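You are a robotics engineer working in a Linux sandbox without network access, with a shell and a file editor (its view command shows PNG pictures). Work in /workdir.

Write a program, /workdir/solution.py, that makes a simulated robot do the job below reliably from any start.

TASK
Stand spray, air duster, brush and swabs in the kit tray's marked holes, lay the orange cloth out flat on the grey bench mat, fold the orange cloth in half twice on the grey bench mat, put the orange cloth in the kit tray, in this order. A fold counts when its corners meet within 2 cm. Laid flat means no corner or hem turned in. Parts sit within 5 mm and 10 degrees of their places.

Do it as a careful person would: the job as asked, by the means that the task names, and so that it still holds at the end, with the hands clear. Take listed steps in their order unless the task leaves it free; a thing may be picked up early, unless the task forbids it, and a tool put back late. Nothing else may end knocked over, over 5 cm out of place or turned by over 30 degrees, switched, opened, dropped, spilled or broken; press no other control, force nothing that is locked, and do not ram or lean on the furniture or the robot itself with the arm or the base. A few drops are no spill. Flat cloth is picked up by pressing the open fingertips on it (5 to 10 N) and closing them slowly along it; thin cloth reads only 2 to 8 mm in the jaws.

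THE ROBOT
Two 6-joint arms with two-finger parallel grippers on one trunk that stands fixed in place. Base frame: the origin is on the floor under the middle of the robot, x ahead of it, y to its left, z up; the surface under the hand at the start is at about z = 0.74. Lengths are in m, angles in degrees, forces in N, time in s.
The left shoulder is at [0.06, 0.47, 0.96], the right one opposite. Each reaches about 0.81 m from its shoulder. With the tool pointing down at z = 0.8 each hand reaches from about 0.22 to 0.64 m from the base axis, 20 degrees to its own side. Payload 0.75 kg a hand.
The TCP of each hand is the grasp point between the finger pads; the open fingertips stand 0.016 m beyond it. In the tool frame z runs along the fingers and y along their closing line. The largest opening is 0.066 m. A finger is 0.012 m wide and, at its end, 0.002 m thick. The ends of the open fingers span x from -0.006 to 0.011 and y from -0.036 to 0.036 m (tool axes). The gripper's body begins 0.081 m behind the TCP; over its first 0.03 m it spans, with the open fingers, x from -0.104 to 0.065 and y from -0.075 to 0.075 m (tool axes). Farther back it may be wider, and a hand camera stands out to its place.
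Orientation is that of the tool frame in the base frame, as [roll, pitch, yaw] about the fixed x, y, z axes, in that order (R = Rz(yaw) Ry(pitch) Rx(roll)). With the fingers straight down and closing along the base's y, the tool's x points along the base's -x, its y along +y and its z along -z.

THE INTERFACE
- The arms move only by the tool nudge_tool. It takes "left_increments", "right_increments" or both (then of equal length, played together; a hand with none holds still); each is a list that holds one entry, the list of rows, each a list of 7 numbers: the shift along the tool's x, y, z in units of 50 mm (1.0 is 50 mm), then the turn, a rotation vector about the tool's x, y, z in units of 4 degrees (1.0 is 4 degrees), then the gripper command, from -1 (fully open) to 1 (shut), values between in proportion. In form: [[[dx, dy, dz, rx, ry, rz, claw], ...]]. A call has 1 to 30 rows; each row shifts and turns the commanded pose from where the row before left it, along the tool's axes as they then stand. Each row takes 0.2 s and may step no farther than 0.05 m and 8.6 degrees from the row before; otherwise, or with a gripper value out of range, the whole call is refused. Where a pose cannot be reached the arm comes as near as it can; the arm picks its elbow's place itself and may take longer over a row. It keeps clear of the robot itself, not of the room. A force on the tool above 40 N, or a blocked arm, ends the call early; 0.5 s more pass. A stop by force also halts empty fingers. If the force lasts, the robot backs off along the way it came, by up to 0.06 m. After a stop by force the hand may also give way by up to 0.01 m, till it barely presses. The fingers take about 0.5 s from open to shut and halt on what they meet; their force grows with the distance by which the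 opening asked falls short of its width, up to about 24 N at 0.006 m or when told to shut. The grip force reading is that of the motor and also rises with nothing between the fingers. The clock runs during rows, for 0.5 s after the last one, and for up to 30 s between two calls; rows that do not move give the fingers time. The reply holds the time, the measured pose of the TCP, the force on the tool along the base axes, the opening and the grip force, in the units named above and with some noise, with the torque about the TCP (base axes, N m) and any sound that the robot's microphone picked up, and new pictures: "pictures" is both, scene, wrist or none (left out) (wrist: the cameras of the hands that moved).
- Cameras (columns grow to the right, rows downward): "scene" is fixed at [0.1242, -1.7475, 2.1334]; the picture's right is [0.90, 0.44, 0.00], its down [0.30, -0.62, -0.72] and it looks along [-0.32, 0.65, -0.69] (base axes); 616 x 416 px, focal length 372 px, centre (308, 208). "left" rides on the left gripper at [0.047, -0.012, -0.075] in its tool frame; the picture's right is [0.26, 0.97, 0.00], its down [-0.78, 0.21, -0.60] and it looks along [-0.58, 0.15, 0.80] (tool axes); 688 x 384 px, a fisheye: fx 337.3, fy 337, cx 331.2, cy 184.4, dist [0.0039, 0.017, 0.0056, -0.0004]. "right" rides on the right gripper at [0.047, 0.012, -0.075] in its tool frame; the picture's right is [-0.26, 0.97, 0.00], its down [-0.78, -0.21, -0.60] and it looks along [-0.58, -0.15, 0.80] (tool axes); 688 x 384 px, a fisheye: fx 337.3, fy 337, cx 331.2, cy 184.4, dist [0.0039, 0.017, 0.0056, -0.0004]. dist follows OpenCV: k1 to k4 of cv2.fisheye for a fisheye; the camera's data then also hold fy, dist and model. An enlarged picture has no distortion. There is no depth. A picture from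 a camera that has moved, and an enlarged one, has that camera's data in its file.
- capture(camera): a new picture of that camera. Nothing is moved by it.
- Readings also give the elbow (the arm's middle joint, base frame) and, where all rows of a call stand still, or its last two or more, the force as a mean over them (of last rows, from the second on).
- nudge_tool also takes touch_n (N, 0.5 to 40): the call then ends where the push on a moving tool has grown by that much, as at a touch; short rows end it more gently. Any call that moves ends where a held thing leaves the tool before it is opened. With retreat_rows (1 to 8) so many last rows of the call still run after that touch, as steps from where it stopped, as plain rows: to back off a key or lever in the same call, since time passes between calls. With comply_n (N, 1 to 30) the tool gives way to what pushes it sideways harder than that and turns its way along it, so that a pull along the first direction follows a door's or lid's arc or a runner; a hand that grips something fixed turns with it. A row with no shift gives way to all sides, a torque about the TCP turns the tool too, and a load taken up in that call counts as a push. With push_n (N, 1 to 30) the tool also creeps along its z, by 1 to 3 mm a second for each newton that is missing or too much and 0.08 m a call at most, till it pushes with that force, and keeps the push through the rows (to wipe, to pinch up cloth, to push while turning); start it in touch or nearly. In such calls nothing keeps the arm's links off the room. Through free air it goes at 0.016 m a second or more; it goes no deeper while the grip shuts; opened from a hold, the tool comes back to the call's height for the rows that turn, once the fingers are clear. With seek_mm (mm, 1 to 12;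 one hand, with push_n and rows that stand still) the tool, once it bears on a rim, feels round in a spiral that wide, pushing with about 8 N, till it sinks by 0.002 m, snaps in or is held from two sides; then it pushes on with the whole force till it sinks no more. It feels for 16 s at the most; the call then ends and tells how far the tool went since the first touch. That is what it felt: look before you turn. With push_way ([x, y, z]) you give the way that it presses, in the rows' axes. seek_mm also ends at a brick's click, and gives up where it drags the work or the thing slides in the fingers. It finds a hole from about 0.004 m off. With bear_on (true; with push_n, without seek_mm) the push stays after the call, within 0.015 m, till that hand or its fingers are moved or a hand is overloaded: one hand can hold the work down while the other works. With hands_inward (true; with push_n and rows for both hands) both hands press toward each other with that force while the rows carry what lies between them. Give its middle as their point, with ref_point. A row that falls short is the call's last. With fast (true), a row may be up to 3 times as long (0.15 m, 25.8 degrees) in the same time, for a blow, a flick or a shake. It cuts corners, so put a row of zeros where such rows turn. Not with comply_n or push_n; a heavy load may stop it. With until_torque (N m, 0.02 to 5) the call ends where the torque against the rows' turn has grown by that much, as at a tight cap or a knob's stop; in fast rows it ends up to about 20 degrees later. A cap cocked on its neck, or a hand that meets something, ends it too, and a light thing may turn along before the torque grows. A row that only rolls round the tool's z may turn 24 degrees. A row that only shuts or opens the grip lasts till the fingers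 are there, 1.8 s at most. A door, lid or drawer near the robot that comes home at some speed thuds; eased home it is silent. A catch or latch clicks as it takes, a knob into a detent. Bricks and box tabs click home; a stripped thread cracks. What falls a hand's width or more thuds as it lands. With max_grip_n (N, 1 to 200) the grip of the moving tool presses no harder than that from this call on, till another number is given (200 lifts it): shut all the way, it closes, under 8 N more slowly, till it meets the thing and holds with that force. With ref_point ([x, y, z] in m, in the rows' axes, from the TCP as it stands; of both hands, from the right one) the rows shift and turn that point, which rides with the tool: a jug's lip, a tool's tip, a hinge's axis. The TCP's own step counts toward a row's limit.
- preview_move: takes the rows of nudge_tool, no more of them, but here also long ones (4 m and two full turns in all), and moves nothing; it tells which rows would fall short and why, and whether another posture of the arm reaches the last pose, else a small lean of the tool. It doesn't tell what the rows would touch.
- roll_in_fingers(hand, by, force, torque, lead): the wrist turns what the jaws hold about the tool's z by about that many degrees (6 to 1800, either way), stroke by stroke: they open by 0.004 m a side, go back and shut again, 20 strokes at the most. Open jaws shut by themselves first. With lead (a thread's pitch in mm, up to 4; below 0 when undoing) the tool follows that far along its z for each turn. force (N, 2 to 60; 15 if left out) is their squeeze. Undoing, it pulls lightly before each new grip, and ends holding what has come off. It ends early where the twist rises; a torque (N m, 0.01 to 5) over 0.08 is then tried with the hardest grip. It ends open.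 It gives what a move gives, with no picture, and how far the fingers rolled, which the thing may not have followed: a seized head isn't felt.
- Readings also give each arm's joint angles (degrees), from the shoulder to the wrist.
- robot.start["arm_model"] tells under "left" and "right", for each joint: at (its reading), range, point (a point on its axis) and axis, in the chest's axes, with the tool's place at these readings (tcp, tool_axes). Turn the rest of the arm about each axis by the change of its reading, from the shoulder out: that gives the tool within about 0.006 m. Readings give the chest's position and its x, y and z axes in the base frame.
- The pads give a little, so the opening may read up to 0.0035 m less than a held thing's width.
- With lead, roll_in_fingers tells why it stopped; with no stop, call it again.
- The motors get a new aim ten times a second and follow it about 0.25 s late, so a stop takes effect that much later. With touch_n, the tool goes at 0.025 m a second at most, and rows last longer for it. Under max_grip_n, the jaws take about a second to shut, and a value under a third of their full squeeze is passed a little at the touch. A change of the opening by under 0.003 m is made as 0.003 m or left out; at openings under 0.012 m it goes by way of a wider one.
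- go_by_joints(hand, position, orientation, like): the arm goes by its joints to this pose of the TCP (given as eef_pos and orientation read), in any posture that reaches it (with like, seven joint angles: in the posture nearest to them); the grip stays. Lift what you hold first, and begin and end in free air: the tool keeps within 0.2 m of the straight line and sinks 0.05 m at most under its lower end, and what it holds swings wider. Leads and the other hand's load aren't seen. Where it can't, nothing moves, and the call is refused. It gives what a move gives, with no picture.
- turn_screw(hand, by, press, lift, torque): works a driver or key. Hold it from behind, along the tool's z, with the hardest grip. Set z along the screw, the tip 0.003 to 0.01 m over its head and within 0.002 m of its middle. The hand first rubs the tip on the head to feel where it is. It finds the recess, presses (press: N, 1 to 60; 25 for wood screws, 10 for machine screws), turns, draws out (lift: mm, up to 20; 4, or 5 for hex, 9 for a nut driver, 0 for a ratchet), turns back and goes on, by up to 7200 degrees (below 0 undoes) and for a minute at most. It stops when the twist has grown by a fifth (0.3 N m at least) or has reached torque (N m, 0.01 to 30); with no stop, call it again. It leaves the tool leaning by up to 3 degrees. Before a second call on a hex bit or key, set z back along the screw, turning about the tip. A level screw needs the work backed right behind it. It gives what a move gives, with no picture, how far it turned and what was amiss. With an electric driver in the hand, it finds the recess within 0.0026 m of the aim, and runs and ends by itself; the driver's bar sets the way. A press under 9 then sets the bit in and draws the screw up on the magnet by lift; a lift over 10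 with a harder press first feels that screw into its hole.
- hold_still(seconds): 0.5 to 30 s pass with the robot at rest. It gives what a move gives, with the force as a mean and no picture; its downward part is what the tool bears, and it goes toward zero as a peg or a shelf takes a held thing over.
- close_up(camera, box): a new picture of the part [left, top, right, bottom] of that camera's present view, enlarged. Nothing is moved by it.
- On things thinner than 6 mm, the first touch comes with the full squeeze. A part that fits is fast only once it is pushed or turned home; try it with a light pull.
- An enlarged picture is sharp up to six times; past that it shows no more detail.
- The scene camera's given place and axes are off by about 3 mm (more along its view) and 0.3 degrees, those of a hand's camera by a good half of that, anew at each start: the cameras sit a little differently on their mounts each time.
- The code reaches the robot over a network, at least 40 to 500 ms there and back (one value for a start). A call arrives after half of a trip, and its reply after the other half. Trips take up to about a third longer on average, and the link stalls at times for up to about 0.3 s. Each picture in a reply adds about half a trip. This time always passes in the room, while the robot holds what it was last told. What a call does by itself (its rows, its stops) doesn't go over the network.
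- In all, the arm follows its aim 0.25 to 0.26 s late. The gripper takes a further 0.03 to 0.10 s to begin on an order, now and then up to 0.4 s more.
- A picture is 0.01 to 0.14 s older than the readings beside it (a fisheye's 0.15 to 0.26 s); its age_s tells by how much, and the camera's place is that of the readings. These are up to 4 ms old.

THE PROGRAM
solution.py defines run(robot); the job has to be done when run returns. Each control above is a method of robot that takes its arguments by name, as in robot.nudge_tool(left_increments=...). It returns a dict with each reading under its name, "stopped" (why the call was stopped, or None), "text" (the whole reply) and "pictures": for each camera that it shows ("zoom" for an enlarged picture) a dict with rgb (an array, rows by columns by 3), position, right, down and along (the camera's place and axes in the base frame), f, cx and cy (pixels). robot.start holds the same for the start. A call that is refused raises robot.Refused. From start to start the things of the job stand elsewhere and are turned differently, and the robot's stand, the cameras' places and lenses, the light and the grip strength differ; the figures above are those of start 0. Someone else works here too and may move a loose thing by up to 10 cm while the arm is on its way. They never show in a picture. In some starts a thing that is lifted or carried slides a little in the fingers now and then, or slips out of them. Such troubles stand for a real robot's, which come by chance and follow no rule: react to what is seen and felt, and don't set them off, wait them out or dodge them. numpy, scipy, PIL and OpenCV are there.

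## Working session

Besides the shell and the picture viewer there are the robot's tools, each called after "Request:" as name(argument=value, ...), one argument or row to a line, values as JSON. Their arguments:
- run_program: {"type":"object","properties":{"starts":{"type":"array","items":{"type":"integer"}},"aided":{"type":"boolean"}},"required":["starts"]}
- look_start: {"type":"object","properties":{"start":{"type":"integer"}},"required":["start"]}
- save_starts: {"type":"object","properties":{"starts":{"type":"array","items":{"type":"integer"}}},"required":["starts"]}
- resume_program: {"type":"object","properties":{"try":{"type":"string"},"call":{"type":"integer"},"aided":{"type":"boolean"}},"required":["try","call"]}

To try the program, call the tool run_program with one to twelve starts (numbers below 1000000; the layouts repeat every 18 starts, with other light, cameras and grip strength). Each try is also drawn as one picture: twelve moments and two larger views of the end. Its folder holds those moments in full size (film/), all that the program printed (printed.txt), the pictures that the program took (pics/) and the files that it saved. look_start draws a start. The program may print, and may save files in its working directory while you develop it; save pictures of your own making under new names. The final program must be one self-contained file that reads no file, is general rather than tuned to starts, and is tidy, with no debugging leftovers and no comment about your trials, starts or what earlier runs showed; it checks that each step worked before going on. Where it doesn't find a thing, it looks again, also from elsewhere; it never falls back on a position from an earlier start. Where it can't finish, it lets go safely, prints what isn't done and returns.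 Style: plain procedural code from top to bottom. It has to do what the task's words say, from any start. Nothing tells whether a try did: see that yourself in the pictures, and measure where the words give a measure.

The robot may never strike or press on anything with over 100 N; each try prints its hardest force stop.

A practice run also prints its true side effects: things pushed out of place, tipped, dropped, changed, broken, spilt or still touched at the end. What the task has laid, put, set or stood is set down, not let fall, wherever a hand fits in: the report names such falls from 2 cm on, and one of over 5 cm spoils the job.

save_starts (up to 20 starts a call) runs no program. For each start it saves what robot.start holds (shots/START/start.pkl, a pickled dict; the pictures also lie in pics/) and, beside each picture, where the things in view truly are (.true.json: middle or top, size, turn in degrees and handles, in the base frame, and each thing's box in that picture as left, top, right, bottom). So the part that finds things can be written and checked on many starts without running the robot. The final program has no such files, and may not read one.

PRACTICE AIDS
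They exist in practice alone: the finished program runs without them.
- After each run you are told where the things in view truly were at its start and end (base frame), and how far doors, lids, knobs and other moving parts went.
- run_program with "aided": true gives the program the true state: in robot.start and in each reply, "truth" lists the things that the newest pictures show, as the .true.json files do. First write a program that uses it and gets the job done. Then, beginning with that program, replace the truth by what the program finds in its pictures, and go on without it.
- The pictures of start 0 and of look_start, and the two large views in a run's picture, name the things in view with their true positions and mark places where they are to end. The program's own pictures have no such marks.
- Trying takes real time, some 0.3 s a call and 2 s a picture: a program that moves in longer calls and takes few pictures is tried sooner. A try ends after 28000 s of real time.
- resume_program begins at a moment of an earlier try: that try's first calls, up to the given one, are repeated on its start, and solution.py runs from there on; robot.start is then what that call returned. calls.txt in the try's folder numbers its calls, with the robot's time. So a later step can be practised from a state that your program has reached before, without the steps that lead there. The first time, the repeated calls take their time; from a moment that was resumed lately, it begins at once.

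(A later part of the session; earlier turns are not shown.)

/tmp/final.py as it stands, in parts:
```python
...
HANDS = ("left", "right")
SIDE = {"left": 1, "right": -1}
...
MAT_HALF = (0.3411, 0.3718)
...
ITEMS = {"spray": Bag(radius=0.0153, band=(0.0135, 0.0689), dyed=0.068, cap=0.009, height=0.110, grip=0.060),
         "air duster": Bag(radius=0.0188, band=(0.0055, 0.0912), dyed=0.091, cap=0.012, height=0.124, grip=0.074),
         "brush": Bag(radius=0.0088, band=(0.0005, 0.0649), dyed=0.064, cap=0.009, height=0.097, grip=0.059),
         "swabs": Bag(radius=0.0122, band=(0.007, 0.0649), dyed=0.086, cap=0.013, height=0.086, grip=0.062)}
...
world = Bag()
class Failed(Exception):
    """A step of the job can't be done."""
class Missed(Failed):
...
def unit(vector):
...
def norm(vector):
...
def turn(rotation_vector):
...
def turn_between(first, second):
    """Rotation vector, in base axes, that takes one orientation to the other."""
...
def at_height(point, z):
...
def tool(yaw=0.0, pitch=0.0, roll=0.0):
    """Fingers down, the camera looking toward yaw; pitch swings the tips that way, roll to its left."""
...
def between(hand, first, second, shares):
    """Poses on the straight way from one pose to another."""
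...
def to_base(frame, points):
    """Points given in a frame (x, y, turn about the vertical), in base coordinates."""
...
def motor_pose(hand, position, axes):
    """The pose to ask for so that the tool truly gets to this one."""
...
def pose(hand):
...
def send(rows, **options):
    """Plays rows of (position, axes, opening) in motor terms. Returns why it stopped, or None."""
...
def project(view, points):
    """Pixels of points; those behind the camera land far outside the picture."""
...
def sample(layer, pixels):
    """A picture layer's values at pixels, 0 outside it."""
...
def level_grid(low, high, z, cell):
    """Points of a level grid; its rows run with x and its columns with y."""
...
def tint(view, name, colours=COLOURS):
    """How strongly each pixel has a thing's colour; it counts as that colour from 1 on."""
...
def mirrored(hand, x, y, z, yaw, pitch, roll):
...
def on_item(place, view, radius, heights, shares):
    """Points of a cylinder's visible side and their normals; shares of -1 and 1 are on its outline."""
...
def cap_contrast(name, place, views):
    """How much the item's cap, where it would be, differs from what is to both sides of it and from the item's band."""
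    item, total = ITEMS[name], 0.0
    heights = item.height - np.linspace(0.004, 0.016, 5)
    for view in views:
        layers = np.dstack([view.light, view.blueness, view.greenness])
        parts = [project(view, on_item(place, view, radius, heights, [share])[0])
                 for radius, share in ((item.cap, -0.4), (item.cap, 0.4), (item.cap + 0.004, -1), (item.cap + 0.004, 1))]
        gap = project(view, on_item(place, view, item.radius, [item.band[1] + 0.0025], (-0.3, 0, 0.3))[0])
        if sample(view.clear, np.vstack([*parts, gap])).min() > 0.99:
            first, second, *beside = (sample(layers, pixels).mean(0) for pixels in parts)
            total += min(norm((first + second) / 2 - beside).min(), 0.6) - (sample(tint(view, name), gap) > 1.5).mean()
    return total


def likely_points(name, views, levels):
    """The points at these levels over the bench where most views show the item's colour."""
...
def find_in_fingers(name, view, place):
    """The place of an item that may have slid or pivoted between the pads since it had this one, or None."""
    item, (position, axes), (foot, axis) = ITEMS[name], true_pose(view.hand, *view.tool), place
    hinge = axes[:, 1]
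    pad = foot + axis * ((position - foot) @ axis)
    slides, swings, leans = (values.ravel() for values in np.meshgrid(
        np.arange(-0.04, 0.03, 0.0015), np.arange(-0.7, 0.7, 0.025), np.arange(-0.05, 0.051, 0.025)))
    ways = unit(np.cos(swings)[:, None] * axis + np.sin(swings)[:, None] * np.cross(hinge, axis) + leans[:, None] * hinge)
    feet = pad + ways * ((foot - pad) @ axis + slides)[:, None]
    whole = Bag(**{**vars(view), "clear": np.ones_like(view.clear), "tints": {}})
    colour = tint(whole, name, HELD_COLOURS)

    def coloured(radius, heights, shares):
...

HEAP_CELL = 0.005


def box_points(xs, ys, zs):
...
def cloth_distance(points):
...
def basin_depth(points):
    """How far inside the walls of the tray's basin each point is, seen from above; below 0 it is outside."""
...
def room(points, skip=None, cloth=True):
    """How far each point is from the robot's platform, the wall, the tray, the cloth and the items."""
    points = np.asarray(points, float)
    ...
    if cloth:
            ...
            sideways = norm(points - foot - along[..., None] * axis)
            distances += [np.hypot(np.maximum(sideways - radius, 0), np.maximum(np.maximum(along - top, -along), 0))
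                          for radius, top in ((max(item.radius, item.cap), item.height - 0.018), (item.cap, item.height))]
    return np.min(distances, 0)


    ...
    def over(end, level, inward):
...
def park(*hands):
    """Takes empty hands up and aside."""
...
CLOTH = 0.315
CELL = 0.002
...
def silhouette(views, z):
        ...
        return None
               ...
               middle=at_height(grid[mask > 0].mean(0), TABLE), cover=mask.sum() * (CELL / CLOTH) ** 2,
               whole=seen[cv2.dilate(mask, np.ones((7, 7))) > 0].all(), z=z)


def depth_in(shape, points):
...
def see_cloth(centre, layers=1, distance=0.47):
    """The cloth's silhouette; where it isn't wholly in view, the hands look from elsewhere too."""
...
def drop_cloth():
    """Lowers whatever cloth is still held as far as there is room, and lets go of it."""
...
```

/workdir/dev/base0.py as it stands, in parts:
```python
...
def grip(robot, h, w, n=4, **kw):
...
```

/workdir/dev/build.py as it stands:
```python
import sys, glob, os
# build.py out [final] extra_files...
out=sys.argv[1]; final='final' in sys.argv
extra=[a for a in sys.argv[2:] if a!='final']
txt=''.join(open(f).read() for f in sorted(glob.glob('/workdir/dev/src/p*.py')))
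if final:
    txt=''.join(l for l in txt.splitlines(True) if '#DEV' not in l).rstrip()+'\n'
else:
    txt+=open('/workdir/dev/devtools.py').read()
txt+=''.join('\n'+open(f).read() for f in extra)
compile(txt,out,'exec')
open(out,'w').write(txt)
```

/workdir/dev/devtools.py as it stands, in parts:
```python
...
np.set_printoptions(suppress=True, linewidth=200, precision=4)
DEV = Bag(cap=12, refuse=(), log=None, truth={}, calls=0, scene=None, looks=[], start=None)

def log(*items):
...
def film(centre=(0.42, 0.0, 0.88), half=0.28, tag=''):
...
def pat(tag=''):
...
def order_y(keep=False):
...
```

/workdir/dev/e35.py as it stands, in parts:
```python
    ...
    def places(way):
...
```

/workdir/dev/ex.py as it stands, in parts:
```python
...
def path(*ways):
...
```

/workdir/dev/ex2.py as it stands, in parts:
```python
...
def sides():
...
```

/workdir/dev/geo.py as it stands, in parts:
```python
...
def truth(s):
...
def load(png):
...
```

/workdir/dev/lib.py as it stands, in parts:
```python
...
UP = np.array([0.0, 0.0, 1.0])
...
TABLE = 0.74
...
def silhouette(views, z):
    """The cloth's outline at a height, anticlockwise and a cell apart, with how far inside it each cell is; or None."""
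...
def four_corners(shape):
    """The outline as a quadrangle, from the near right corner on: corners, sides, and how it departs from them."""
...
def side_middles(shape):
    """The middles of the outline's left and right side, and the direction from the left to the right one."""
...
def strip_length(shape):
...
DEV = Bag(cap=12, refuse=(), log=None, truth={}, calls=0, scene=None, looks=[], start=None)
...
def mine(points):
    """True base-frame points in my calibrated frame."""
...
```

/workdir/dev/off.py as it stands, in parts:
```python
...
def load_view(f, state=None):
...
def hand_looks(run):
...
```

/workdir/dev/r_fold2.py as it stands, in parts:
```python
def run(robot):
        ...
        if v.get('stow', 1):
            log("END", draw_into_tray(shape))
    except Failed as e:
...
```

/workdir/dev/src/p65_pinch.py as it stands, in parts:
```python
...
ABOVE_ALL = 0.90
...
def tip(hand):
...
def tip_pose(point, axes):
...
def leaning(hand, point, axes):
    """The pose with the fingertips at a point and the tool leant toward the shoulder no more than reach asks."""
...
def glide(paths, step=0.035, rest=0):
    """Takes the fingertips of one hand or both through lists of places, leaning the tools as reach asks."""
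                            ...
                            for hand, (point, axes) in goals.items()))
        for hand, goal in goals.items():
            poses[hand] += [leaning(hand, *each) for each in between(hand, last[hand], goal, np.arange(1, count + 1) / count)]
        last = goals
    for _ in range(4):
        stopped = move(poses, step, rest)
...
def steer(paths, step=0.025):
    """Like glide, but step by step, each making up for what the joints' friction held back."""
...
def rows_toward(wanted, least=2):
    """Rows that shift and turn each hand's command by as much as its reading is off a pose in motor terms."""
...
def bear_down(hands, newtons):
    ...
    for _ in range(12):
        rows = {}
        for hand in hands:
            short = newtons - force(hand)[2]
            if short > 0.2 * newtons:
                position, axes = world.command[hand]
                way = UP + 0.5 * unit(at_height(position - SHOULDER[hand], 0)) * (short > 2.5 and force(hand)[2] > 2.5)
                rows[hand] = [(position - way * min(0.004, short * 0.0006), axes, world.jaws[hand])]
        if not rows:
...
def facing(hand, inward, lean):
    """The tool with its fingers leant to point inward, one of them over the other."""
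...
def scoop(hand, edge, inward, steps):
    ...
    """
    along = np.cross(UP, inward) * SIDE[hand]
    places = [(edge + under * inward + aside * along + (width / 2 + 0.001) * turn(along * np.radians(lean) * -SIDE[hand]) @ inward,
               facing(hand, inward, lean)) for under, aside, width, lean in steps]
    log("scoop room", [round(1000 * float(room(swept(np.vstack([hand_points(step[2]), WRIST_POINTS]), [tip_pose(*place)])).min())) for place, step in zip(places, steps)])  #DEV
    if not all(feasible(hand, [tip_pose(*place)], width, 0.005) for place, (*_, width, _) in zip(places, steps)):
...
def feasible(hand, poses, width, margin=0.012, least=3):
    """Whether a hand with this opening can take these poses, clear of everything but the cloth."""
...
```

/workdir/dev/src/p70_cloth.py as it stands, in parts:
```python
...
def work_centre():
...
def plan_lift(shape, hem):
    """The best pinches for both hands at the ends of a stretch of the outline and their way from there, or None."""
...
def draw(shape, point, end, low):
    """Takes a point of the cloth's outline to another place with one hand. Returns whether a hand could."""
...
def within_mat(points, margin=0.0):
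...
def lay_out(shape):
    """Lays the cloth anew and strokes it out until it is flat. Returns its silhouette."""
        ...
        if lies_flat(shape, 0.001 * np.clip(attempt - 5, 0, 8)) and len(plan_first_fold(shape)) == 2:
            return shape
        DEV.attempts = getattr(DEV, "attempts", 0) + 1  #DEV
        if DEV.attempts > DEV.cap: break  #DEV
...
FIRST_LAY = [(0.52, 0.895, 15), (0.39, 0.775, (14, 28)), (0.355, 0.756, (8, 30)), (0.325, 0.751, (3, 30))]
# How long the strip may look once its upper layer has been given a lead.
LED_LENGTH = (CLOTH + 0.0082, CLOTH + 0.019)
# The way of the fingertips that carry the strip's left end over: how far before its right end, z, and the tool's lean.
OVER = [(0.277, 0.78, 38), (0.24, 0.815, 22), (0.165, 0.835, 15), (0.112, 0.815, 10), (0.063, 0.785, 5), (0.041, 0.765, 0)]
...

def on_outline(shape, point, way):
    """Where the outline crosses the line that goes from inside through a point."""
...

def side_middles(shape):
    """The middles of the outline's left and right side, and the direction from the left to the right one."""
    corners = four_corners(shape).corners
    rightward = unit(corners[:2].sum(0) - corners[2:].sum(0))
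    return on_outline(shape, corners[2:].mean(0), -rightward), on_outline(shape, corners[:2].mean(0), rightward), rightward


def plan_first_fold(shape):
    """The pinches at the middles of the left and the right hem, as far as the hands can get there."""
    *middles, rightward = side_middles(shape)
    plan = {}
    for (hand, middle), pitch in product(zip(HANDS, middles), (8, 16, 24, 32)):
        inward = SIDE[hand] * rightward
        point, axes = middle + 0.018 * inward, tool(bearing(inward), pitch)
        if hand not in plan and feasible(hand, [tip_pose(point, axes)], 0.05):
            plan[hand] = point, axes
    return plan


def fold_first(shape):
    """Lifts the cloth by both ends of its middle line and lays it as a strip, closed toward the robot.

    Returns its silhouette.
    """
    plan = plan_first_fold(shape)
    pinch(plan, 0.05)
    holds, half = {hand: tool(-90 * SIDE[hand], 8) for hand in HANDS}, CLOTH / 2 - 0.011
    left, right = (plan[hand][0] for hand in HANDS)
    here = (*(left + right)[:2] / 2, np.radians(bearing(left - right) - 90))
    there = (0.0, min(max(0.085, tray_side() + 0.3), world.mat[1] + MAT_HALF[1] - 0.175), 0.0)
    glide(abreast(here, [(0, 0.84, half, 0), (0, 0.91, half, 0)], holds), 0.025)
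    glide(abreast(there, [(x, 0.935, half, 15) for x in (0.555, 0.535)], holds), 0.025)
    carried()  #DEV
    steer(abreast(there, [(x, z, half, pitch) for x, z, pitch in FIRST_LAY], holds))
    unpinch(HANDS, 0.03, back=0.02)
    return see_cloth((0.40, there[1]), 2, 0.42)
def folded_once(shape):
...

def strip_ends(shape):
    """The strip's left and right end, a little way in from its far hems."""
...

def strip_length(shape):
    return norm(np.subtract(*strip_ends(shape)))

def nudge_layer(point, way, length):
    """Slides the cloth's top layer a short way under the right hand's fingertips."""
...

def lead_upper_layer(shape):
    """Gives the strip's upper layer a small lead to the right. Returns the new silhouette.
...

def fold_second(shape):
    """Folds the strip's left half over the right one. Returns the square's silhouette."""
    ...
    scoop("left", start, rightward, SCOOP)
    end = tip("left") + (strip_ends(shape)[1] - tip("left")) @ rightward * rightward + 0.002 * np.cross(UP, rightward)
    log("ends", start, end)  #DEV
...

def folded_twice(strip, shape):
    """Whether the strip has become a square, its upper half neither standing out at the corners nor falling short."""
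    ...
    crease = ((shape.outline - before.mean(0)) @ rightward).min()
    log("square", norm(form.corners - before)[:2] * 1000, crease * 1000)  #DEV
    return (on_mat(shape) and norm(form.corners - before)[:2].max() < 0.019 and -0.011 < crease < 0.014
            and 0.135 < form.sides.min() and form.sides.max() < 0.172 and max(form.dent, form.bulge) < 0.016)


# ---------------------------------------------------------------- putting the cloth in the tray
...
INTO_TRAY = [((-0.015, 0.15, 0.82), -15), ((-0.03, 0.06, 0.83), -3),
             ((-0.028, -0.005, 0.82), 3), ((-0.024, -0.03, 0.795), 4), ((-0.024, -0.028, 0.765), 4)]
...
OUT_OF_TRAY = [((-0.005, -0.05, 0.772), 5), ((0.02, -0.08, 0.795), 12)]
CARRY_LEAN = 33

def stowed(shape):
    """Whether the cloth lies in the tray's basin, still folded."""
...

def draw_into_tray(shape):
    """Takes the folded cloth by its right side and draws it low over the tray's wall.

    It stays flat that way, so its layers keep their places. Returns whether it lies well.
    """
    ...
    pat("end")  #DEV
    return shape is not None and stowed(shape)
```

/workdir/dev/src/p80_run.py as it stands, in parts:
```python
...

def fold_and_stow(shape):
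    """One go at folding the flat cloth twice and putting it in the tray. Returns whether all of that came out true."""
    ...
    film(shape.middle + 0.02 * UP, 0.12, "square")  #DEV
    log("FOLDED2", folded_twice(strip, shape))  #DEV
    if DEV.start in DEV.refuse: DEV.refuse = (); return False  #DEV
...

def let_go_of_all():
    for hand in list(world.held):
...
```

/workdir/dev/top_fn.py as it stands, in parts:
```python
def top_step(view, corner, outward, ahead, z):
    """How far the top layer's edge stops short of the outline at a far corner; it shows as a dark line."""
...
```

```bash
cd /workdir/dev; cat > t_top2.py <<'EOF'
from off import *
import sys
exec(open('top_fn.py').read())
for run in sorted(sum([glob.glob('/workdir/runs/'+p) for p in sys.argv[1:]],[])):
    run=os.path.basename(run); F=hand_looks(run); T=[pickle.load(open(f,'rb'))['tag'] for f in F]
    for i in [i for i in range(len(F)-1) if T[i]=='layers2' and T[i+1]=='layers2' and 'left' in F[i]]:
        if hasattr(DEV,'gauge'): del DEV.gauge
        V=[load_view(F[i]),load_view(F[i+1])]
        shape=silhouette(V,TABLE+.008); c=mine(DEV.truth['orange cloth']['own_corners'])*1000
        o=np.argsort(c[:,1]); r,l=o[:2],o[2:]; r=r[np.argsort(c[r,2])]; l=l[np.argsort(c[l,2])]; c=c[[r[0],r[1],l[1],l[0]]]
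        corners=four_corners(shape).corners; right=side_middles(shape)[2]
        a=top_step(V[0],corners[2],-right,np.cross(UP,right),TABLE+0.008); ia=DEV.info
        b=top_step(V[1],corners[1],right,np.cross(UP,right),TABLE+0.008)
        print('%-12s %s L %.1f | true left %3.0f right %3.0f | left %-22s right %s'%(run,F[i].split('/')[-1][:4],strip_length(shape)*1000,(c[2]-c[3])@right,(c[1]-c[0])@right,ia,DEV.info))
EOF
python3 t_top2.py "128_*" "129_*"
```

```text
128_start1   0292 L 323.4 | true left   3 right   7 | left 3.5:50                 right 
128_start1   0304 L 327.1 | true left  11 right  12 | left 10.5:72                right 
128_start10  0360 L 321.5 | true left   2 right   5 | left 4.0:25 -9.0:7          right 
128_start10  0372 L 328.3 | true left  15 right  15 | left 14.0:64                right 
128_start11  0422 L 319.5 | true left   1 right   0 | left 3.5:17                 right 
128_start11  0434 L 330.4 | true left  18 right  14 | left 18.5:52                right 
128_start11  0593 L 320.7 | true left  -1 right   0 | left                        right 
128_start11  0605 L 325.4 | true left  10 right   7 | left 9.0:32                 right 
128_start13  0352 L 321.7 | true left  -3 right   0 | left 3.0:11                 right 
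128_start13  0364 L 321.7 | true left   0 right   2 | left 4.0:13                 right 36.0:6
128_start13  0376 L 325.9 | true left  11 right  11 | left 12.5:58                right 
128_start13  0572 L 321.4 | true left  -2 right   2 | left                        right 43.5:6
128_start13  0584 L 322.3 | true left   0 right   3 | left 3.5:7                  right 43.5:7
128_start13  0596 L 325.7 | true left  11 right  12 | left 10.5:61                right 40.5:7
128_start13  0739 L 321.2 | true left  -4 right  -5 | left 3.0:10                 right 4.0:37
128_start13  0751 L 323.4 | true left  -3 right  -6 | left 3.0:8                  right 3.5:7 -5.5:7
128_start13  0763 L 321.5 | true left  -1 right  -6 | left                        right 4.0:9 -3.5:9
128_start13  0775 L 322.4 | true left   2 right  -5 | left 4.0:19                 right 37.5:6 -4.0:11
128_start14  0327 L 319.5 | true left  -4 right  -2 | left 3.0:12                 right 44.5:6
128_start14  0339 L 324.9 | true left  10 right   6 | left 10.5:61                right 
128_start4   0366 L 321.5 | true left   2 right  -0 | left 2.5:12                 right 
128_start4   0378 L 323.5 | true left   7 right   6 | left 15.5:12 4.0:45         right 
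128_start4   0390 L 326.6 | true left  16 right  14 | left 15.5:45                right 
128_start6   0344 L 321.4 | true left   2 right   1 | left 49.5:7 3.0:54          right 
128_start6   0356 L 323.5 | true left   4 right   4 | left 52.0:6 4.0:73          right 30.5:6
128_start6   0368 L 332.2 | true left  16 right  13 | left 12.5:62                right 
128_start8   0304 L 321.5 | true left  -1 right   3 | left 2.5:7                  right 
128_start8   0316 L 321.6 | true left   5 right   8 | left 5.5:44                 right 
128_start8   0328 L 328.3 | true left  15 right  15 | left 12.5:45                right 
129_start11  0434 L 321.5 | true left  -1 right   1 | left                        right 
129_start11  0451 L 321.1 | true left   9 right   7 | left 8.5:47                 right 
129_start11  0464 L 323.5 | true left  11 right  11 | left 10.0:50                right 3.0:7
129_start12  0279 L 323.4 | true left  -1 right   2 | left -9.5:67                right 38.0:7
129_start13  0357 L 322.1 | true left  -2 right   2 | left 2.5:18                 right 
129_start13  0371 L 325.2 | true left   8 right  11 | left 9.5:70                 right 
129_start15  0379 L 319.5 | true left  -2 right   0 | left                        right 
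129_start15  0396 L 323.1 | true left   6 right   6 | left 5.5:80                 right 
129_start15  0408 L 323.0 | true left   8 right   5 | left 7.5:71                 right 
129_start15  0423 L 323.0 | true left   8 right   4 | left 8.0:71                 right 
129_start15  0627 L 319.4 | true left  -2 right   3 | left 26.0:7 3.0:8           right 
129_start15  0643 L 323.0 | true left   6 right  10 | left 6.5:60                 right 
129_start15  0655 L 323.5 | true left   6 right   9 | left 6.5:65                 right 
129_start3   0422 L 325.5 | true left   6 right   9 | left 5.5:75                 right 
129_start5   0361 L 321.1 | true left  -1 right   1 | left -8.0:9                 right 
129_start5   0377 L 325.0 | true left  13 right  13 | left 11.0:47                right 
129_start7   0325 L 319.5 | true left   2 right  -0 | left                        right 4.0:30
129_start7   0343 L 321.2 | true left   2 right  -0 | left 3.5:7                  right 2.0:8
129_start7   0357 L 321.8 | true left  10 right   8 | left 9.5:52                 right 
129_start7   0372 L 326.9 | true left  17 right  15 | left 12.5:48                right 
129_start9   0293 L 321.7 | true left  -1 right   5 | left                        right 
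129_start9   0309 L 324.4 | true left  10 right  10 | left 9.5:47                 right 
129_start9   0493 L 323.0 | true left   3 right   3 | left 2.5:14                 right 
129_start9   0510 L 326.5 | true left  14 right  10 | left 12.0:49                right 
```

```bash
cd /workdir; python3 - <<'EOF'
def sub(s, a, b, n=1):
    assert s.count(a) >= 1, a
    return s.replace(a, b)
p='dev/src/p60_outline.py'; s=open(p).read()
s=sub(s,'> 0].all(), z=z)','> 0].all(), z=z, views=views)')
s=s.rstrip('\n')+'''


def side_middles(shape):
    """The middles of the outline's left and right side, and the direction from the left to the right one."""
    corners = four_corners(shape).corners
    rightward = unit(corners[:2].sum(0) - corners[2:].sum(0))
    return (on_outline(shape, corners[2:].mean(0), -rightward), on_outline(shape, corners[:2].mean(0), rightward),
            rightward)


def on_outline(shape, point, way):
    """Where the outline crosses the line that goes from inside through a point."""
    line = point + np.arange(-0.03, 0.03, 0.0005)[:, None] * way
    return line[max(np.count_nonzero(depth_in(shape, line) > CELL / 2) - 1, 0)]


def top_step(shape, side, z):
    """How far the top layer stops short of the others at the far corner on one side; its edge casts a dark line."""
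    rightward = side_middles(shape)[2]
    corner, outward = at_height(four_corners(shape).corners[1 + (side == "left")], z), -SIDE[side] * rightward
    view = min(shape.views, key=lambda view: norm(view.position - corner - 0.1 * outward - 0.3 * UP))
    across, behind = np.arange(-0.05, 0.015, 0.0005), np.arange(0.006, 0.04, 0.001)[:, None]
    leans = np.linspace(-0.3, 0.3, 21)[:, None, None]
    pixels = project(view, corner + (across + leans * behind)[..., None] * outward
                     - behind[..., None] * np.cross(UP, rightward))
    colour = sample(tint(view, "cloth"), pixels)
    darkening = -gaussian_filter1d(sample(view.light, pixels), 2, axis=-1, order=1) * np.roll(colour > 1.5, -5, -1)
    strength = darkening.mean(1).max(0)
    lines = across[(strength > 0.01) & (strength == maximum_filter1d(strength, 7))]
    rim = np.percentile(across[(colour[10, :20] > 1).sum(1) - 1], 85)
    return rim - lines.min(initial=rim)


'''
open(p,'w').write(s)

p='dev/src/p70_cloth.py'; s=open(p).read()
s=s.replace(s[s.index('def on_outline('):s.index('def plan_first_fold')],'')
s=s.replace(s[s.index('def strip_length('):s.index('def nudge_layer')],'')
s=sub(s,'''# How long the strip may look once its upper layer has been given a lead.
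LED_LENGTH = (CLOTH + 0.0082, CLOTH + 0.019)
''','''# By how much the strip's upper layer should lead the lower one: at least, at best and at most.
LEAD = 0.0055, 0.009, 0.016
''')
old=s[s.index('def lead_upper_layer(shape):'):s.index('def fold_second(shape):')]
new='''def lead(strip):
    return top_step(strip, "left", TABLE + 0.008)


def lead_upper_layer(strip):
    """Gives the strip's upper layer a small lead to the right. Returns the new silhouette.

    It will be the inner one of the second fold and so come out longer; this shares that between both its ends.
    """
    for _ in range(4):
        log("lead", lead(strip) * 1000)  #DEV
        order_y(keep=True)  #DEV
        if lead(strip) >= LEAD[0]:
            break
        rightward = side_middles(strip)[2]
        point = right_end(strip) - 0.045 * rightward - 0.004 * np.cross(UP, rightward)
        nudge_layer(point, rightward, min(LEAD[1] - lead(strip), 0.007))
        strip = see_cloth(strip.middle, 2, 0.42)
    return strip


'''
s=s.replace(old,new)
old=s[s.index('def strip_ends('):s.index('def nudge_layer')]
new='''def right_end(strip):
    """The strip's right end, a little way in from its far hems."""
    corner, rightward = four_corners(strip).corners[1], side_middles(strip)[2]
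    insets = np.linspace(0.012, 0.028, 5)[:, None] * np.cross(UP, rightward)
    return np.mean([on_outline(strip, point, rightward) for point in corner - insets], 0)


'''
s=s.replace(old,new)
s=sub(s,'strip_ends(shape)[1]','right_end(shape)')
s=sub(s,'''def folded_twice(strip, shape):''','''def folded_twice(strip, shape, slack):''')
s=sub(s,'''    log("square", norm(form.corners - before)[:2] * 1000, crease * 1000)  #DEV
''','''    log("square", norm(form.corners - before)[:2] * 1000, crease * 1000, "step", top_step(shape, "right", TABLE + 0.018) * 1000)  #DEV
''')
s=sub(s,'''max(form.dent, form.bulge) < 0.016)
''','''max(form.dent, form.bulge) < 0.016
            and top_step(shape, "right", TABLE + 0.018) < 0.019 + slack)
''')
old=s[s.index('def stowed('):s.index('def draw_into_tray')]
new='''def stowed(shape, slack):
    """Whether the cloth lies in the tray's basin, still folded and with its corners together."""
    log("tray step", top_step(shape, "right", TABLE + 0.022) * 1000)  #DEV
    return (basin_depth(shape.outline).min() > -0.008 and 0.22 < shape.cover < 0.3
            and four_corners(shape).sides.max() < 0.18 and top_step(shape, "right", TABLE + 0.022) < 0.0208 + slack)


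'''
s=s.replace(old,new)
s=sub(s,'so its layers keep their places. Returns whether it lies well.','so its layers keep their places. Returns its silhouette there, or None.')
s=sub(s,'''    return shape is not None and stowed(shape)
''','''    return shape
''')
open(p,'w').write(s)

p='dev/src/p80_run.py'; s=open(p).read()
old=s[s.index('def fold_and_stow'):s.index('def let_go_of_all')]
new='''def fold_and_stow(shape, slack):
    """One go at folding the flat cloth twice and putting it in the tray. Returns whether all of that came out true."""
    strip = fold_first(shape)
    log("FOLDED1", folded_once(strip))  #DEV
    order_y()  #DEV
    if not folded_once(strip):
        return False
    strip = lead_upper_layer(strip)
    if lead(strip) > LEAD[2]:
        return False
    shape = fold_second(strip)
    pat("mat")  #DEV
    film(shape.middle + 0.02 * UP, 0.12, "square")  #DEV
    log("FOLDED2", folded_twice(strip, shape, slack))  #DEV
    if not folded_twice(strip, shape, slack):
        return False
    world.done += 1
    shape = draw_into_tray(shape)
    if DEV.start in DEV.refuse: DEV.refuse = (); return False  #DEV
    return shape is not None and stowed(shape, slack)


def put_cloth_away():
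    """Spreads, folds and stows the cloth, and begins anew wherever a fold has come out untrue."""
    world.heap = []
    park(*HANDS)
    for attempt in range(9):
        world.done = len(ITEMS)
        DEV.attempts = 0  #DEV
        shape = lay_out(see_cloth(work_centre()))
        world.done += 1
        log("FLAT")  #DEV
        try:
            if fold_and_stow(shape, 0.001 * max(attempt - 4, 0)):
                log("END")  #DEV
                return
        except Missed as trouble:
            log("MISSED", trouble)  #DEV
            drop_cloth()
    raise Failed("the orange cloth did not keep its folds")


'''
s=s.replace(old,new)
open(p,'w').write(s)
EOF
sed -i 's/DEV = Bag(cap=12, refuse=()/DEV = Bag(cap=14, refuse=(0, 2, 17)/' dev/devtools.py
sed -i 's/folded_twice(strip, shape))/folded_twice(strip, shape, 0))/; s/log("END", draw_into_tray(shape))/log("END", stowed(draw_into_tray(shape), 0))/' dev/r_fold2.py
cd dev; cat > t_top.py <<'EOF'
from off import *
import sys
for run,kind,fs,c in pickle.load(open('top_data.pkl','rb')):
    V=[load_view(f) for f in fs]
    shape=silhouette(V,TABLE+(0.012 if kind=='mat' else 0.016)); right=side_middles(shape)[2]
    r=top_step(shape,"right",TABLE+(0.018 if kind=='mat' else 0.022))
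    top=c[c[:,2].argmax()]
    print('%s %s %.1f/%.1f'%(run,kind,r*1000,((c@right).max()-top@right)*1000),end='; ')
for run in ['129_start15','129_start7','128_start13']:
    F=hand_looks(run); T=[pickle.load(open(f,'rb'))['tag'] for f in F]
    for i in [i for i in range(len(F)-1) if T[i]=='layers2' and T[i+1]=='layers2' and 'left' in F[i]]:
        shape=silhouette([load_view(F[i]),load_view(F[i+1])],TABLE+.008); t=time.time(); print(round(lead(shape)*1000,1),end=' ')
print(time.time()-t)
EOF
python3 t_top.py; cd ..; python3 dev/build.py /tmp/final.py final; awk 'length>120 {print FILENAME":"FNR": "$0}' dev/src/*.py | grep -v "#DEV"
```

```text
121_start0 mat 24.0/22.9; 121_start0 tray 26.0/24.1; 121_start11 mat 29.0/28.4; 121_start11 mat 20.0/15.0; 121_start11 tray 23.0/20.2; 121_start12 mat 24.5/24.1; 121_start12 tray 24.5/24.8; 121_start15 mat 22.5/20.0; 121_start15 tray 21.5/21.0; 121_start16 mat 42.5/41.3; 121_start16 mat 18.5/16.0; 121_start16 mat 22.5/18.0; 121_start16 tray 22.5/21.0; 121_start3 mat 20.5/17.0; 121_start3 mat 16.0/13.0; 121_start3 tray 19.0/18.0; 121_start7 mat 18.5/15.0; 121_start7 mat 17.0/13.0; 121_start7 tray 19.5/15.7; 121_start9 mat 17.0/14.6; 121_start9 mat 16.5/15.0; 121_start9 tray 22.5/22.0; 126_start12 mat 4.0/3.8; 126_start12 tray 4.0/5.1; 127_start12 mat 11.0/7.6; 127_start12 tray 12.0/13.2; 128_start1 mat 16.5/14.0; 128_start1 tray 19.5/19.8; 128_start10 mat 15.0/12.1; 128_start10 tray 16.5/16.2; 128_start11 mat 14.5/25.9; 128_start11 mat 17.0/14.0; 128_start11 tray 20.5/18.0; 128_start13 mat 32.2/40.6; 128_start13 mat 20.5/19.9; 128_start13 mat 24.0/21.1; 128_start13 tray 21.5/22.0; 128_start14 mat 14.0/11.1; 128_start14 tray 18.0/17.3; 128_start4 mat 17.0/12.9; 128_start4 tray 20.0/16.1; 128_start6 mat 9.0/5.8; 128_start6 tray 2.5/4.5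; 128_start8 mat 9.5/6.1; 128_start8 tray 17.0/18.0; 129_start11 mat 24.0/22.2; 129_start11 tray 23.0/21.9; 129_start12 mat 34.5/33.1; 129_start12 tray 35.0/37.8; 129_start13 mat 13.5/12.0; 129_start13 tray 15.0/15.8; 129_start15 mat 17.0/14.0; 129_start15 tray 15.0/17.1; 129_start3 mat 12.5/10.0; 129_start3 tray 15.5/15.5; 129_start5 mat 17.5/15.9; 129_start5 tray 17.5/17.0; 129_start7 mat 18.5/15.1; 129_start7 tray 14.1/15.8; 129_start9 mat 30.0/28.9; 129_start9 mat 6.0/2.9; 129_start9 tray 10.5/12.5; 0.0 5.5 7.5 8.0 0.0 6.5 6.5 0.0 0.0 9.5 12.5 0.0 0.0 12.5 0.0 0.0 10.5 0.0 0.0 0.0 0.0 0.007052183151245117
dev/src/p40_things.py:68:                 outermost = (colour[:, :12].max(1) > 0.7)[:, None] & (np.roll(colour, -6, 1) + np.roll(colour, -10, 1) < 1.6)
dev/src/p40_things.py:95:                  for radius, share in ((item.cap, -0.4), (item.cap, 0.4), (item.cap + 0.004, -1), (item.cap + 0.004, 1))]
dev/src/p40_things.py:118:     middles = likely_points(name, views, TABLE + (np.array([half]) if standing else np.arange(item.radius, 0.07, 0.008)))
dev/src/p40_things.py:161:     ways = unit(np.cos(swings)[:, None] * axis + np.sin(swings)[:, None] * np.cross(hinge, axis) + leans[:, None] * hinge)
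dev/src/p40_things.py:179:     spread = np.column_stack([np.r_[0.005 * axis, 0, 0, 0], np.r_[0.001 * across, 0, 0, 0], np.r_[0.001 * hinge, 0, 0, 0],
dev/src/p40_things.py:180:                               0.1 * np.r_[np.cross(hinge, lever), hinge], 0.012 * np.r_[np.cross(across, lever), across],
dev/src/p45_room.py:7:     return np.array(list(product(*(np.linspace(low, high, int((high - low) / 0.016) + 2) for low, high in (xs, ys, zs)))))
dev/src/p45_room.py:84:                           for radius, top in ((max(item.radius, item.cap), item.height - 0.018), (item.cap, item.height))]
dev/src/p45_room.py:116:             path = [over(start, start[0][2] + 0.03, 0)] * (first > 0) + [over(start, level, first), over(goal, level, last)]
dev/src/p45_room.py:138:         paths[hand] = [(at_height(position, max(position[2], 0.93)), axes), mirrored(hand, 0.32, 0.30, 1.04, -35, 12, 0)]
dev/src/p50_items.py:117:     gap = min(room(cloud, name, cloth=False).min(), cloth_distance(cloud).min() + 0.006, cloud[..., 2].min() - TABLE + 0.006)
dev/src/p50_items.py:152:             failures = sum(other == hand and norm(turn_between(tried, axes)) < 0.4 for other, tried in world.failed_grips)
dev/src/p50_items.py:192:     spots = to_base(world.mat, level_grid(0.03 - np.array(MAT_HALF), np.subtract(MAT_HALF, 0.03), TABLE, 0.02)).reshape(-1, 3)
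dev/src/p50_items.py:196:     order = np.argsort(np.maximum(far, 0.45 if lying else 0.55) - 2 * np.minimum(gaps, 0.04) + 0.02 * norm(spots - pose(hand)[0]))
dev/src/p60_outline.py:67:     bulges = [np.cross(np.roll(shape.outline, -first, 0)[:(last - first) % len(shape.outline) + 1] - corner, unit(side))[:, 2]
dev/src/p65_pinch.py:41:             poses[hand] += [leaning(hand, *each) for each in between(hand, last[hand], goal, np.arange(1, count + 1) / count)]
dev/src/p65_pinch.py:63:             stopped = send(rows_toward({hand: motor_pose(hand, *leaning(hand, *between(hand, last[hand], goal, [share])[0]))
dev/src/p65_pinch.py:77:     return {hand: [(world.command[hand][0] + part * shift, turn(part * twist) @ world.command[hand][1], world.jaws[hand])
dev/src/p65_pinch.py:196:     glide({hand: [(tip(hand) - back * pose(hand)[1][:, 2] + (0.055 - back) * UP, pose(hand)[1])] for hand in hands}, 0.015)
dev/src/p65_pinch.py:201: SCOOP = [(-0.015, -0.042, 0.055, 56), (-0.004, -0.038, 0.055, 56), (0.005, -0.023, 0.055, 56), (0.014, -0.008, 0.05, 56),
dev/src/p65_pinch.py:203: DEEP_SCOOP = [(-0.011, -0.065, 0.064, 47), (0.003, -0.06, 0.064, 53), (0.012, -0.044, 0.064, 57), (0.021, -0.027, 0.064, 57),
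dev/src/p65_pinch.py:213:         send({hand: [(*row[:2], value) for row, value in zip(rows, np.linspace(world.jaws[hand], width, len(rows) + 1)[1:])]},
dev/src/p65_pinch.py:229:     places = [(edge + under * inward + aside * along + (width / 2 + 0.001) * turn(along * np.radians(lean) * -SIDE[hand]) @ inward,
dev/src/p70_cloth.py:86:             start = near[np.argmin(norm(near - corner + 0.018 * (way * along + outward)) + (depth_in(shape, near) < 0.015))]
dev/src/p70_cloth.py:90:                 if hand not in plan and feasible(hand, [tip_pose(point, axes) for point in np.linspace(start, end, 3)], 0.02):
dev/src/p70_cloth.py:106:             high = TABLE + 0.04 if low and room(np.linspace(grip.point, end, 12) + 0.04 * UP).min() > 0.06 else ABOVE_ALL
dev/src/p70_cloth.py:121:         if (within_mat(end, 0.03) and room(end + 0.05 * UP) > 0.04 and plan_lift(there, Bag(ends=hem.ends + shift, length=hem.length))
dev/src/p70_cloth.py:128:     """Draws the cloth to the middle of the free mat, and a small bundle open. Returns whether a hand could get at it."""
dev/src/p70_cloth.py:136:     return any(draw(shape, point, np.clip(point + shift, (0.3, centre[1] - 0.12, 0), (0.55, centre[1] + 0.22, 1)), not bundle)
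dev/src/p70_cloth.py:161:         hem.score -= (norm(tried[:, :, None] - hem.ends).min(1).max(1) < 0.07).sum() * (0.08 if shape.cover < 0.8 else 0.05)
dev/src/p70_cloth.py:217: OVER = [(0.277, 0.78, 38), (0.24, 0.815, 22), (0.165, 0.835, 15), (0.112, 0.815, 10), (0.063, 0.785, 5), (0.041, 0.765, 0)]
dev/src/p70_cloth.py:311:         return {"left": [(at_height(end - before * rightward, z), facing("left", rightward, lean)) for before, z, lean in way]}
dev/src/p70_cloth.py:370:     path = [(to_base(world.tray, point), tool(yaw + np.degrees(world.tray[2]), 0, CARRY_LEAN)) for point, yaw in INTO_TRAY]
dev/src/p70_cloth.py:371:     path.insert(0, (at_height(tip(hand) + 0.015 * unit(path[0][0] - tip(hand)), tip(hand)[2] + 0.012), facing(hand, -ahead, CARRY_LEAN)))
dev/src/p70_cloth.py:376:     steer({hand: [(to_base(world.tray, point), turn((0, -np.radians(pitch), 0)) @ pose(hand)[1]) for point, pitch in OUT_OF_TRAY]}, 0.02)
```

```bash
cd /workdir; cat > /tmp/wrap.py <<'EOF'
def edit(name, pairs):
    p='/workdir/dev/src/'+name; s=open(p).read()
    for a,b in pairs:
        assert s.count(a)==1, (name,a,s.count(a))
        s=s.replace(a,b)
    open(p,'w').write(s)
edit('p40_things.py',[
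('''                outermost = (colour[:, :12].max(1) > 0.7)[:, None] & (np.roll(colour, -6, 1) + np.roll(colour, -10, 1) < 1.6)
''','''                beyond = np.roll(colour, -6, 1) + np.roll(colour, -10, 1)
                outermost = (colour[:, :12].max(1) > 0.7)[:, None] & (beyond < 1.6)
'''),
('''        parts = [project(view, on_item(place, view, radius, heights, [share])[0])
                 for radius, share in ((item.cap, -0.4), (item.cap, 0.4), (item.cap + 0.004, -1), (item.cap + 0.004, 1))]
''','''        parts = [project(view, on_item(place, view, item.cap + beside, heights, [share])[0])
                 for beside, share in ((0, -0.4), (0, 0.4), (0.004, -1), (0.004, 1))]
'''),
('''    middles = likely_points(name, views, TABLE + (np.array([half]) if standing else np.arange(item.radius, 0.07, 0.008)))
''','''    heights = np.array([half]) if standing else np.arange(item.radius, 0.07, 0.008)
    middles = likely_points(name, views, TABLE + heights)
'''),
('''    hinge = axes[:, 1]
    pad =''','''    hinge = axes[:, 1]
    pad ='''),
('''    ways = unit(np.cos(swings)[:, None] * axis + np.sin(swings)[:, None] * np.cross(hinge, axis) + leans[:, None] * hinge)
''','''    ways = unit(np.column_stack([np.cos(swings), np.sin(swings), leans]) @ [axis, np.cross(hinge, axis), hinge])
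'''),
('''    spread = np.column_stack([np.r_[0.005 * axis, 0, 0, 0], np.r_[0.001 * across, 0, 0, 0], np.r_[0.001 * hinge, 0, 0, 0],
                              0.1 * np.r_[np.cross(hinge, lever), hinge], 0.012 * np.r_[np.cross(across, lever), across],
                              np.zeros(6)])
''','''    shifts = [np.r_[way, 0, 0, 0] for way in (0.005 * axis, 0.001 * across, 0.001 * hinge)]
    turns = [np.r_[np.cross(way, lever), way] for way in (0.1 * hinge, 0.012 * across)]
    spread = np.column_stack([*shifts, *turns, np.zeros(6)])
''')])
edit('p45_room.py',[
('''    return np.array(list(product(*(np.linspace(low, high, int((high - low) / 0.016) + 2) for low, high in (xs, ys, zs)))))
''','''    steps = [np.linspace(low, high, int((high - low) / 0.016) + 2) for low, high in (xs, ys, zs)]
    return np.array(list(product(*steps)))
'''),
('''            distances += [np.hypot(np.maximum(sideways - radius, 0), np.maximum(np.maximum(along - top, -along), 0))
                          for radius, top in ((max(item.radius, item.cap), item.height - 0.018), (item.cap, item.height))]
''','''            parts = (max(item.radius, item.cap), item.height - 0.018), (item.cap, item.height)
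            distances += [np.hypot(np.maximum(sideways - radius, 0), np.maximum(np.maximum(along - top, -along), 0))
                          for radius, top in parts]
'''),
('''            path = [over(start, start[0][2] + 0.03, 0)] * (first > 0) + [over(start, level, first), over(goal, level, last)]
''','''            path = [over(start, start[0][2] + 0.03, 0)] * (first > 0)
            path += [over(start, level, first), over(goal, level, last)]
'''),
('''(at_height(position, max(position[2], 0.93)), axes), mirrored(hand, 0.32, 0.30, 1.04, -35, 12, 0)]
''','''(at_height(position, max(position[2], 0.93)), axes), mirrored(hand, *PARKED)]
'''),
('''HEAP_CELL = 0.005
''','''HEAP_CELL = 0.005
PARKED = (0.32, 0.30, 1.04, -35, 12, 0)
''')])
edit('p50_items.py',[
('''    gap = min(room(cloud, name, cloth=False).min(), cloth_distance(cloud).min() + 0.006, cloud[..., 2].min() - TABLE + 0.006)
''','''    gap = min(room(cloud, name, cloth=False).min(),
              min(cloth_distance(cloud).min(), cloud[..., 2].min() - TABLE) + 0.006)
'''),
('''            failures = sum(other == hand and norm(turn_between(tried, axes)) < 0.4 for other, tried in world.failed_grips)
''','''            failures = sum(norm(turn_between(old, axes)) < 0.4 for other, old in world.failed_grips if other == hand)
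'''),
('''    spots = to_base(world.mat, level_grid(0.03 - np.array(MAT_HALF), np.subtract(MAT_HALF, 0.03), TABLE, 0.02)).reshape(-1, 3)
''','''    reach = np.subtract(MAT_HALF, 0.03)
    spots = to_base(world.mat, level_grid(-reach, reach, TABLE, 0.02)).reshape(-1, 3)
'''),
('''    order = np.argsort(np.maximum(far, 0.45 if lying else 0.55) - 2 * np.minimum(gaps, 0.04) + 0.02 * norm(spots - pose(hand)[0]))
''','''    order = np.argsort(np.maximum(far, 0.45 if lying else 0.55) - 2 * np.minimum(gaps, 0.04)
                       + 0.02 * norm(spots - pose(hand)[0]))
''')])
edit('p60_outline.py',[
('''    bulges = [np.cross(np.roll(shape.outline, -first, 0)[:(last - first) % len(shape.outline) + 1] - corner, unit(side))[:, 2]
              for first, last, corner, side in zip(indices, np.roll(indices, -1), corners, sides)]
''','''    counts = (np.roll(indices, -1) - indices) % len(shape.outline) + 1
    bulges = [np.cross(np.roll(shape.outline, -first, 0)[:count] - corner, unit(side))[:, 2]
              for first, count, corner, side in zip(indices, counts, corners, sides)]
''')])
edit('p65_pinch.py',[
('''        for hand, goal in goals.items():
            poses[hand] += [leaning(hand, *each) for each in between(hand, last[hand], goal, np.arange(1, count + 1) / count)]
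''','''        for hand, goal in goals.items():
            places = between(hand, last[hand], goal, np.arange(1, count + 1) / count)
            poses[hand] += [leaning(hand, *place) for place in places]
'''),
('''            stopped = send(rows_toward({hand: motor_pose(hand, *leaning(hand, *between(hand, last[hand], goal, [share])[0]))
                                        for hand, goal in goals.items()}))
''','''            poses = {hand: leaning(hand, *between(hand, last[hand], goal, [share])[0]) for hand, goal in goals.items()}
            stopped = send(rows_toward({hand: motor_pose(hand, *wanted) for hand, wanted in poses.items()}))
'''),
('''    return {hand: [(world.command[hand][0] + part * shift, turn(part * twist) @ world.command[hand][1], world.jaws[hand])
                   for part in np.arange(1, count + 1) / count] for hand, (shift, twist) in offsets.items()}
''','''    rows = {}
    for hand, (shift, twist) in offsets.items():
        position, axes = world.command[hand]
        rows[hand] = [(position + part * shift, turn(part * twist) @ axes, world.jaws[hand])
                      for part in np.arange(1, count + 1) / count]
    return rows
'''),
('''    glide({hand: [(tip(hand) - back * pose(hand)[1][:, 2] + (0.055 - back) * UP, pose(hand)[1])] for hand in hands}, 0.015)
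''','''    glide({hand: [(tip(hand) - back * pose(hand)[1][:, 2] + (0.055 - back) * UP, pose(hand)[1])]
           for hand in hands}, 0.015)
'''),
('''SCOOP = [(-0.015, -0.042, 0.055, 56), (-0.004, -0.038, 0.055, 56), (0.005, -0.023, 0.055, 56), (0.014, -0.008, 0.05, 56),
         (0.022, -0.002, 0.034, 52), (0.029, 0, 0.014, 47)]
DEEP_SCOOP = [(-0.011, -0.065, 0.064, 47), (0.003, -0.06, 0.064, 53), (0.012, -0.044, 0.064, 57), (0.021, -0.027, 0.064, 57),
              (0.03, -0.011, 0.056, 56), (0.038, -0.002, 0.038, 52), (0.044, 0, 0.02, 47)]
''','''SCOOP = [(-0.015, -0.042, 0.055, 56), (-0.004, -0.038, 0.055, 56), (0.005, -0.023, 0.055, 56),
         (0.014, -0.008, 0.05, 56), (0.022, -0.002, 0.034, 52), (0.029, 0, 0.014, 47)]
DEEP_SCOOP = [(-0.011, -0.065, 0.064, 47), (0.003, -0.06, 0.064, 53), (0.012, -0.044, 0.064, 57),
              (0.021, -0.027, 0.064, 57), (0.03, -0.011, 0.056, 56), (0.038, -0.002, 0.038, 52), (0.044, 0, 0.02, 47)]
'''),
('''        send({hand: [(*row[:2], value) for row, value in zip(rows, np.linspace(world.jaws[hand], width, len(rows) + 1)[1:])]},
''','''        openings = np.linspace(world.jaws[hand], width, len(rows) + 1)[1:]
        send({hand: [(*row[:2], value) for row, value in zip(rows, openings)]},
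'''),
('''    along = np.cross(UP, inward) * SIDE[hand]
    places = [(edge + under * inward + aside * along + (width / 2 + 0.001) * turn(along * np.radians(lean) * -SIDE[hand]) @ inward,
               facing(hand, inward, lean)) for under, aside, width, lean in steps]
''','''    along, places = np.cross(UP, inward) * SIDE[hand], []
    for under, aside, width, lean in steps:
        gap = (width / 2 + 0.001) * turn(along * np.radians(lean) * -SIDE[hand]) @ inward
        places.append((edge + under * inward + aside * along + gap, facing(hand, inward, lean)))
''')])
edit('p70_cloth.py',[
('''            start = near[np.argmin(norm(near - corner + 0.018 * (way * along + outward)) + (depth_in(shape, near) < 0.015))]
''','''            inset = corner - 0.018 * (way * along + outward)
            start = near[np.argmin(norm(near - inset) + (depth_in(shape, near) < 0.015))]
'''),
('''                if hand not in plan and feasible(hand, [tip_pose(point, axes) for point in np.linspace(start, end, 3)], 0.02):
''','''                poses = [tip_pose(point, axes) for point in np.linspace(start, end, 3)]
                if hand not in plan and feasible(hand, poses, 0.02):
'''),
('''            high = TABLE + 0.04 if low and room(np.linspace(grip.point, end, 12) + 0.04 * UP).min() > 0.06 else ABOVE_ALL
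''','''            clear = room(np.linspace(grip.point, end, 12) + 0.04 * UP).min() > 0.06
            high = TABLE + 0.04 if low and clear else ABOVE_ALL
'''),
('''        if (within_mat(end, 0.03) and room(end + 0.05 * UP) > 0.04 and plan_lift(there, Bag(ends=hem.ends + shift, length=hem.length))
                and draw(shape, first, end, low=True)):
''','''        if (within_mat(end, 0.03) and room(end + 0.05 * UP) > 0.04
                and plan_lift(there, Bag(ends=hem.ends + shift, length=hem.length))
                and draw(shape, first, end, low=True)):
'''),
('''    """Draws the cloth to the middle of the free mat, and a small bundle open. Returns whether a hand could get at it."""
''','''    """Draws the cloth to the middle of the free mat, and a small bundle open. Returns whether a hand could."""
'''),
('''    return any(draw(shape, point, np.clip(point + shift, (0.3, centre[1] - 0.12, 0), (0.55, centre[1] + 0.22, 1)), not bundle)
               for point in points)
''','''    bounds = (0.3, centre[1] - 0.12, 0), (0.55, centre[1] + 0.22, 1)
    return any(draw(shape, point, np.clip(point + shift, *bounds), low=not bundle) for point in points)
'''),
('''        hem.score -= (norm(tried[:, :, None] - hem.ends).min(1).max(1) < 0.07).sum() * (0.08 if shape.cover < 0.8 else 0.05)
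''','''        times = (norm(tried[:, :, None] - hem.ends).min(1).max(1) < 0.07).sum()
        hem.score -= times * (0.08 if shape.cover < 0.8 else 0.05)
'''),
('''(0.112, 0.815, 10), (0.063, 0.785, 5), (0.041, 0.765, 0)]
''','''(0.112, 0.815, 10), (0.063, 0.785, 5),
        (0.041, 0.765, 0)]
'''),
('''        return {"left": [(at_height(end - before * rightward, z), facing("left", rightward, lean)) for before, z, lean in way]}
''','''        return {"left": [(at_height(end - before * rightward, z), facing("left", rightward, lean))
                         for before, z, lean in way]}
'''),
('''    path = [(to_base(world.tray, point), tool(yaw + np.degrees(world.tray[2]), 0, CARRY_LEAN)) for point, yaw in INTO_TRAY]
    path.insert(0, (at_height(tip(hand) + 0.015 * unit(path[0][0] - tip(hand)), tip(hand)[2] + 0.012), facing(hand, -ahead, CARRY_LEAN)))
    steer({hand: path}, 0.03)
''','''    turned = np.degrees(world.tray[2])
    path = [(to_base(world.tray, point), tool(turned + yaw, 0, CARRY_LEAN)) for point, yaw in INTO_TRAY]
    first = at_height(tip(hand) + 0.015 * unit(path[0][0] - tip(hand)), tip(hand)[2] + 0.012)
    steer({hand: [(first, facing(hand, -ahead, CARRY_LEAN)), *path]}, 0.03)
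'''),
('''    steer({hand: [(to_base(world.tray, point), turn((0, -np.radians(pitch), 0)) @ pose(hand)[1]) for point, pitch in OUT_OF_TRAY]}, 0.02)
''','''    steer({hand: [(to_base(world.tray, point), turn((0, -np.radians(pitch), 0)) @ pose(hand)[1])
                  for point, pitch in OUT_OF_TRAY]}, 0.02)
''')])
EOF
cp -r dev/src dev/src_1810; python3 /tmp/wrap.py; awk 'length>120 {print FILENAME":"FNR": "$0}' dev/src/*.py | grep -v "#DEV"
cat > dev/lint.py <<'EOF'
import ast, sys, builtins, symtable
src=open(sys.argv[1]).read(); tree=ast.parse(src)
top=symtable.symtable(src,'s','exec')
defined={s.get_name() for s in top.get_symbols() if s.is_assigned() or s.is_imported() or s.is_namespace()}
used=set()
def walk(t):
    for s in t.get_symbols():
        if s.is_referenced() and (s.is_global() or t is top):
            used.add(s.get_name())
            if s.get_name() not in defined and not hasattr(builtins,s.get_name()): print('undefined',s.get_name(),'in',t.get_name())
        if t is not top and s.is_local() and not s.is_referenced() and s.get_name()!='_' and not s.get_name().startswith('.'):
            if not any(s.get_name() in [x.get_name() for x in c.get_symbols() if x.is_free()] for c in t.get_children()): print('unused local',s.get_name(),'in',t.get_name())
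    for c in t.get_children(): walk(c)
walk(top)
print('unused globals',sorted(defined-used))
names=[n.name for n in tree.body if isinstance(n,ast.FunctionDef)]
print('dups',{n for n in names if names.count(n)>1})
EOF
python3 dev/build.py /tmp/final.py final; python3 dev/lint.py /tmp/final.py; python3 dev/build.py solution.py
```

```text
unused local start in between
unused local end in between
unused local rest in move
unused local leg in move
unused local rows in set_jaws
unused local rest in set_jaws
unused local ring in mark_rack
unused local edges in fit_calibration
unused local wanted in fit_calibration
unused local place in calibrate
unused local places in likeness
unused local trial in misses
unused local heights in cap_contrast
unused local reach in likely_points
unused local lever in find_in_fingers
unused local foot in item_points
unused local first in item_points
unused local ring in item_points
unused local sideways in room
unused local points in swept
unused local places in route_margin
unused local margin in travel
unused local place in look_round
unused local goals in look_round
unused local lengths in silhouette
unused local done in glide
unused local hand in genexpr
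unused local share in steer
unused local shift in rows_toward
unused local twist in rows_toward
unused local position in rows_toward
unused local axes in rows_toward
unused local widths in shut
unused local back in unpinch
unused local frame in abreast
unused local way in abreast
unused local holds in abreast
unused local index in abreast
unused local end in plan_lay
unused local trouble in lay_anew
unused local trouble in lay_out
unused local position in nudge_layer
unused local corner in fold_second
unused local axes in fold_second
unused local turned in draw_into_tray
unused local trouble in put_cloth_away
unused globals ['RACK_HALF_WIDTH', 'combinations', 'on_level', 'run', 'settle']
dups set()
```

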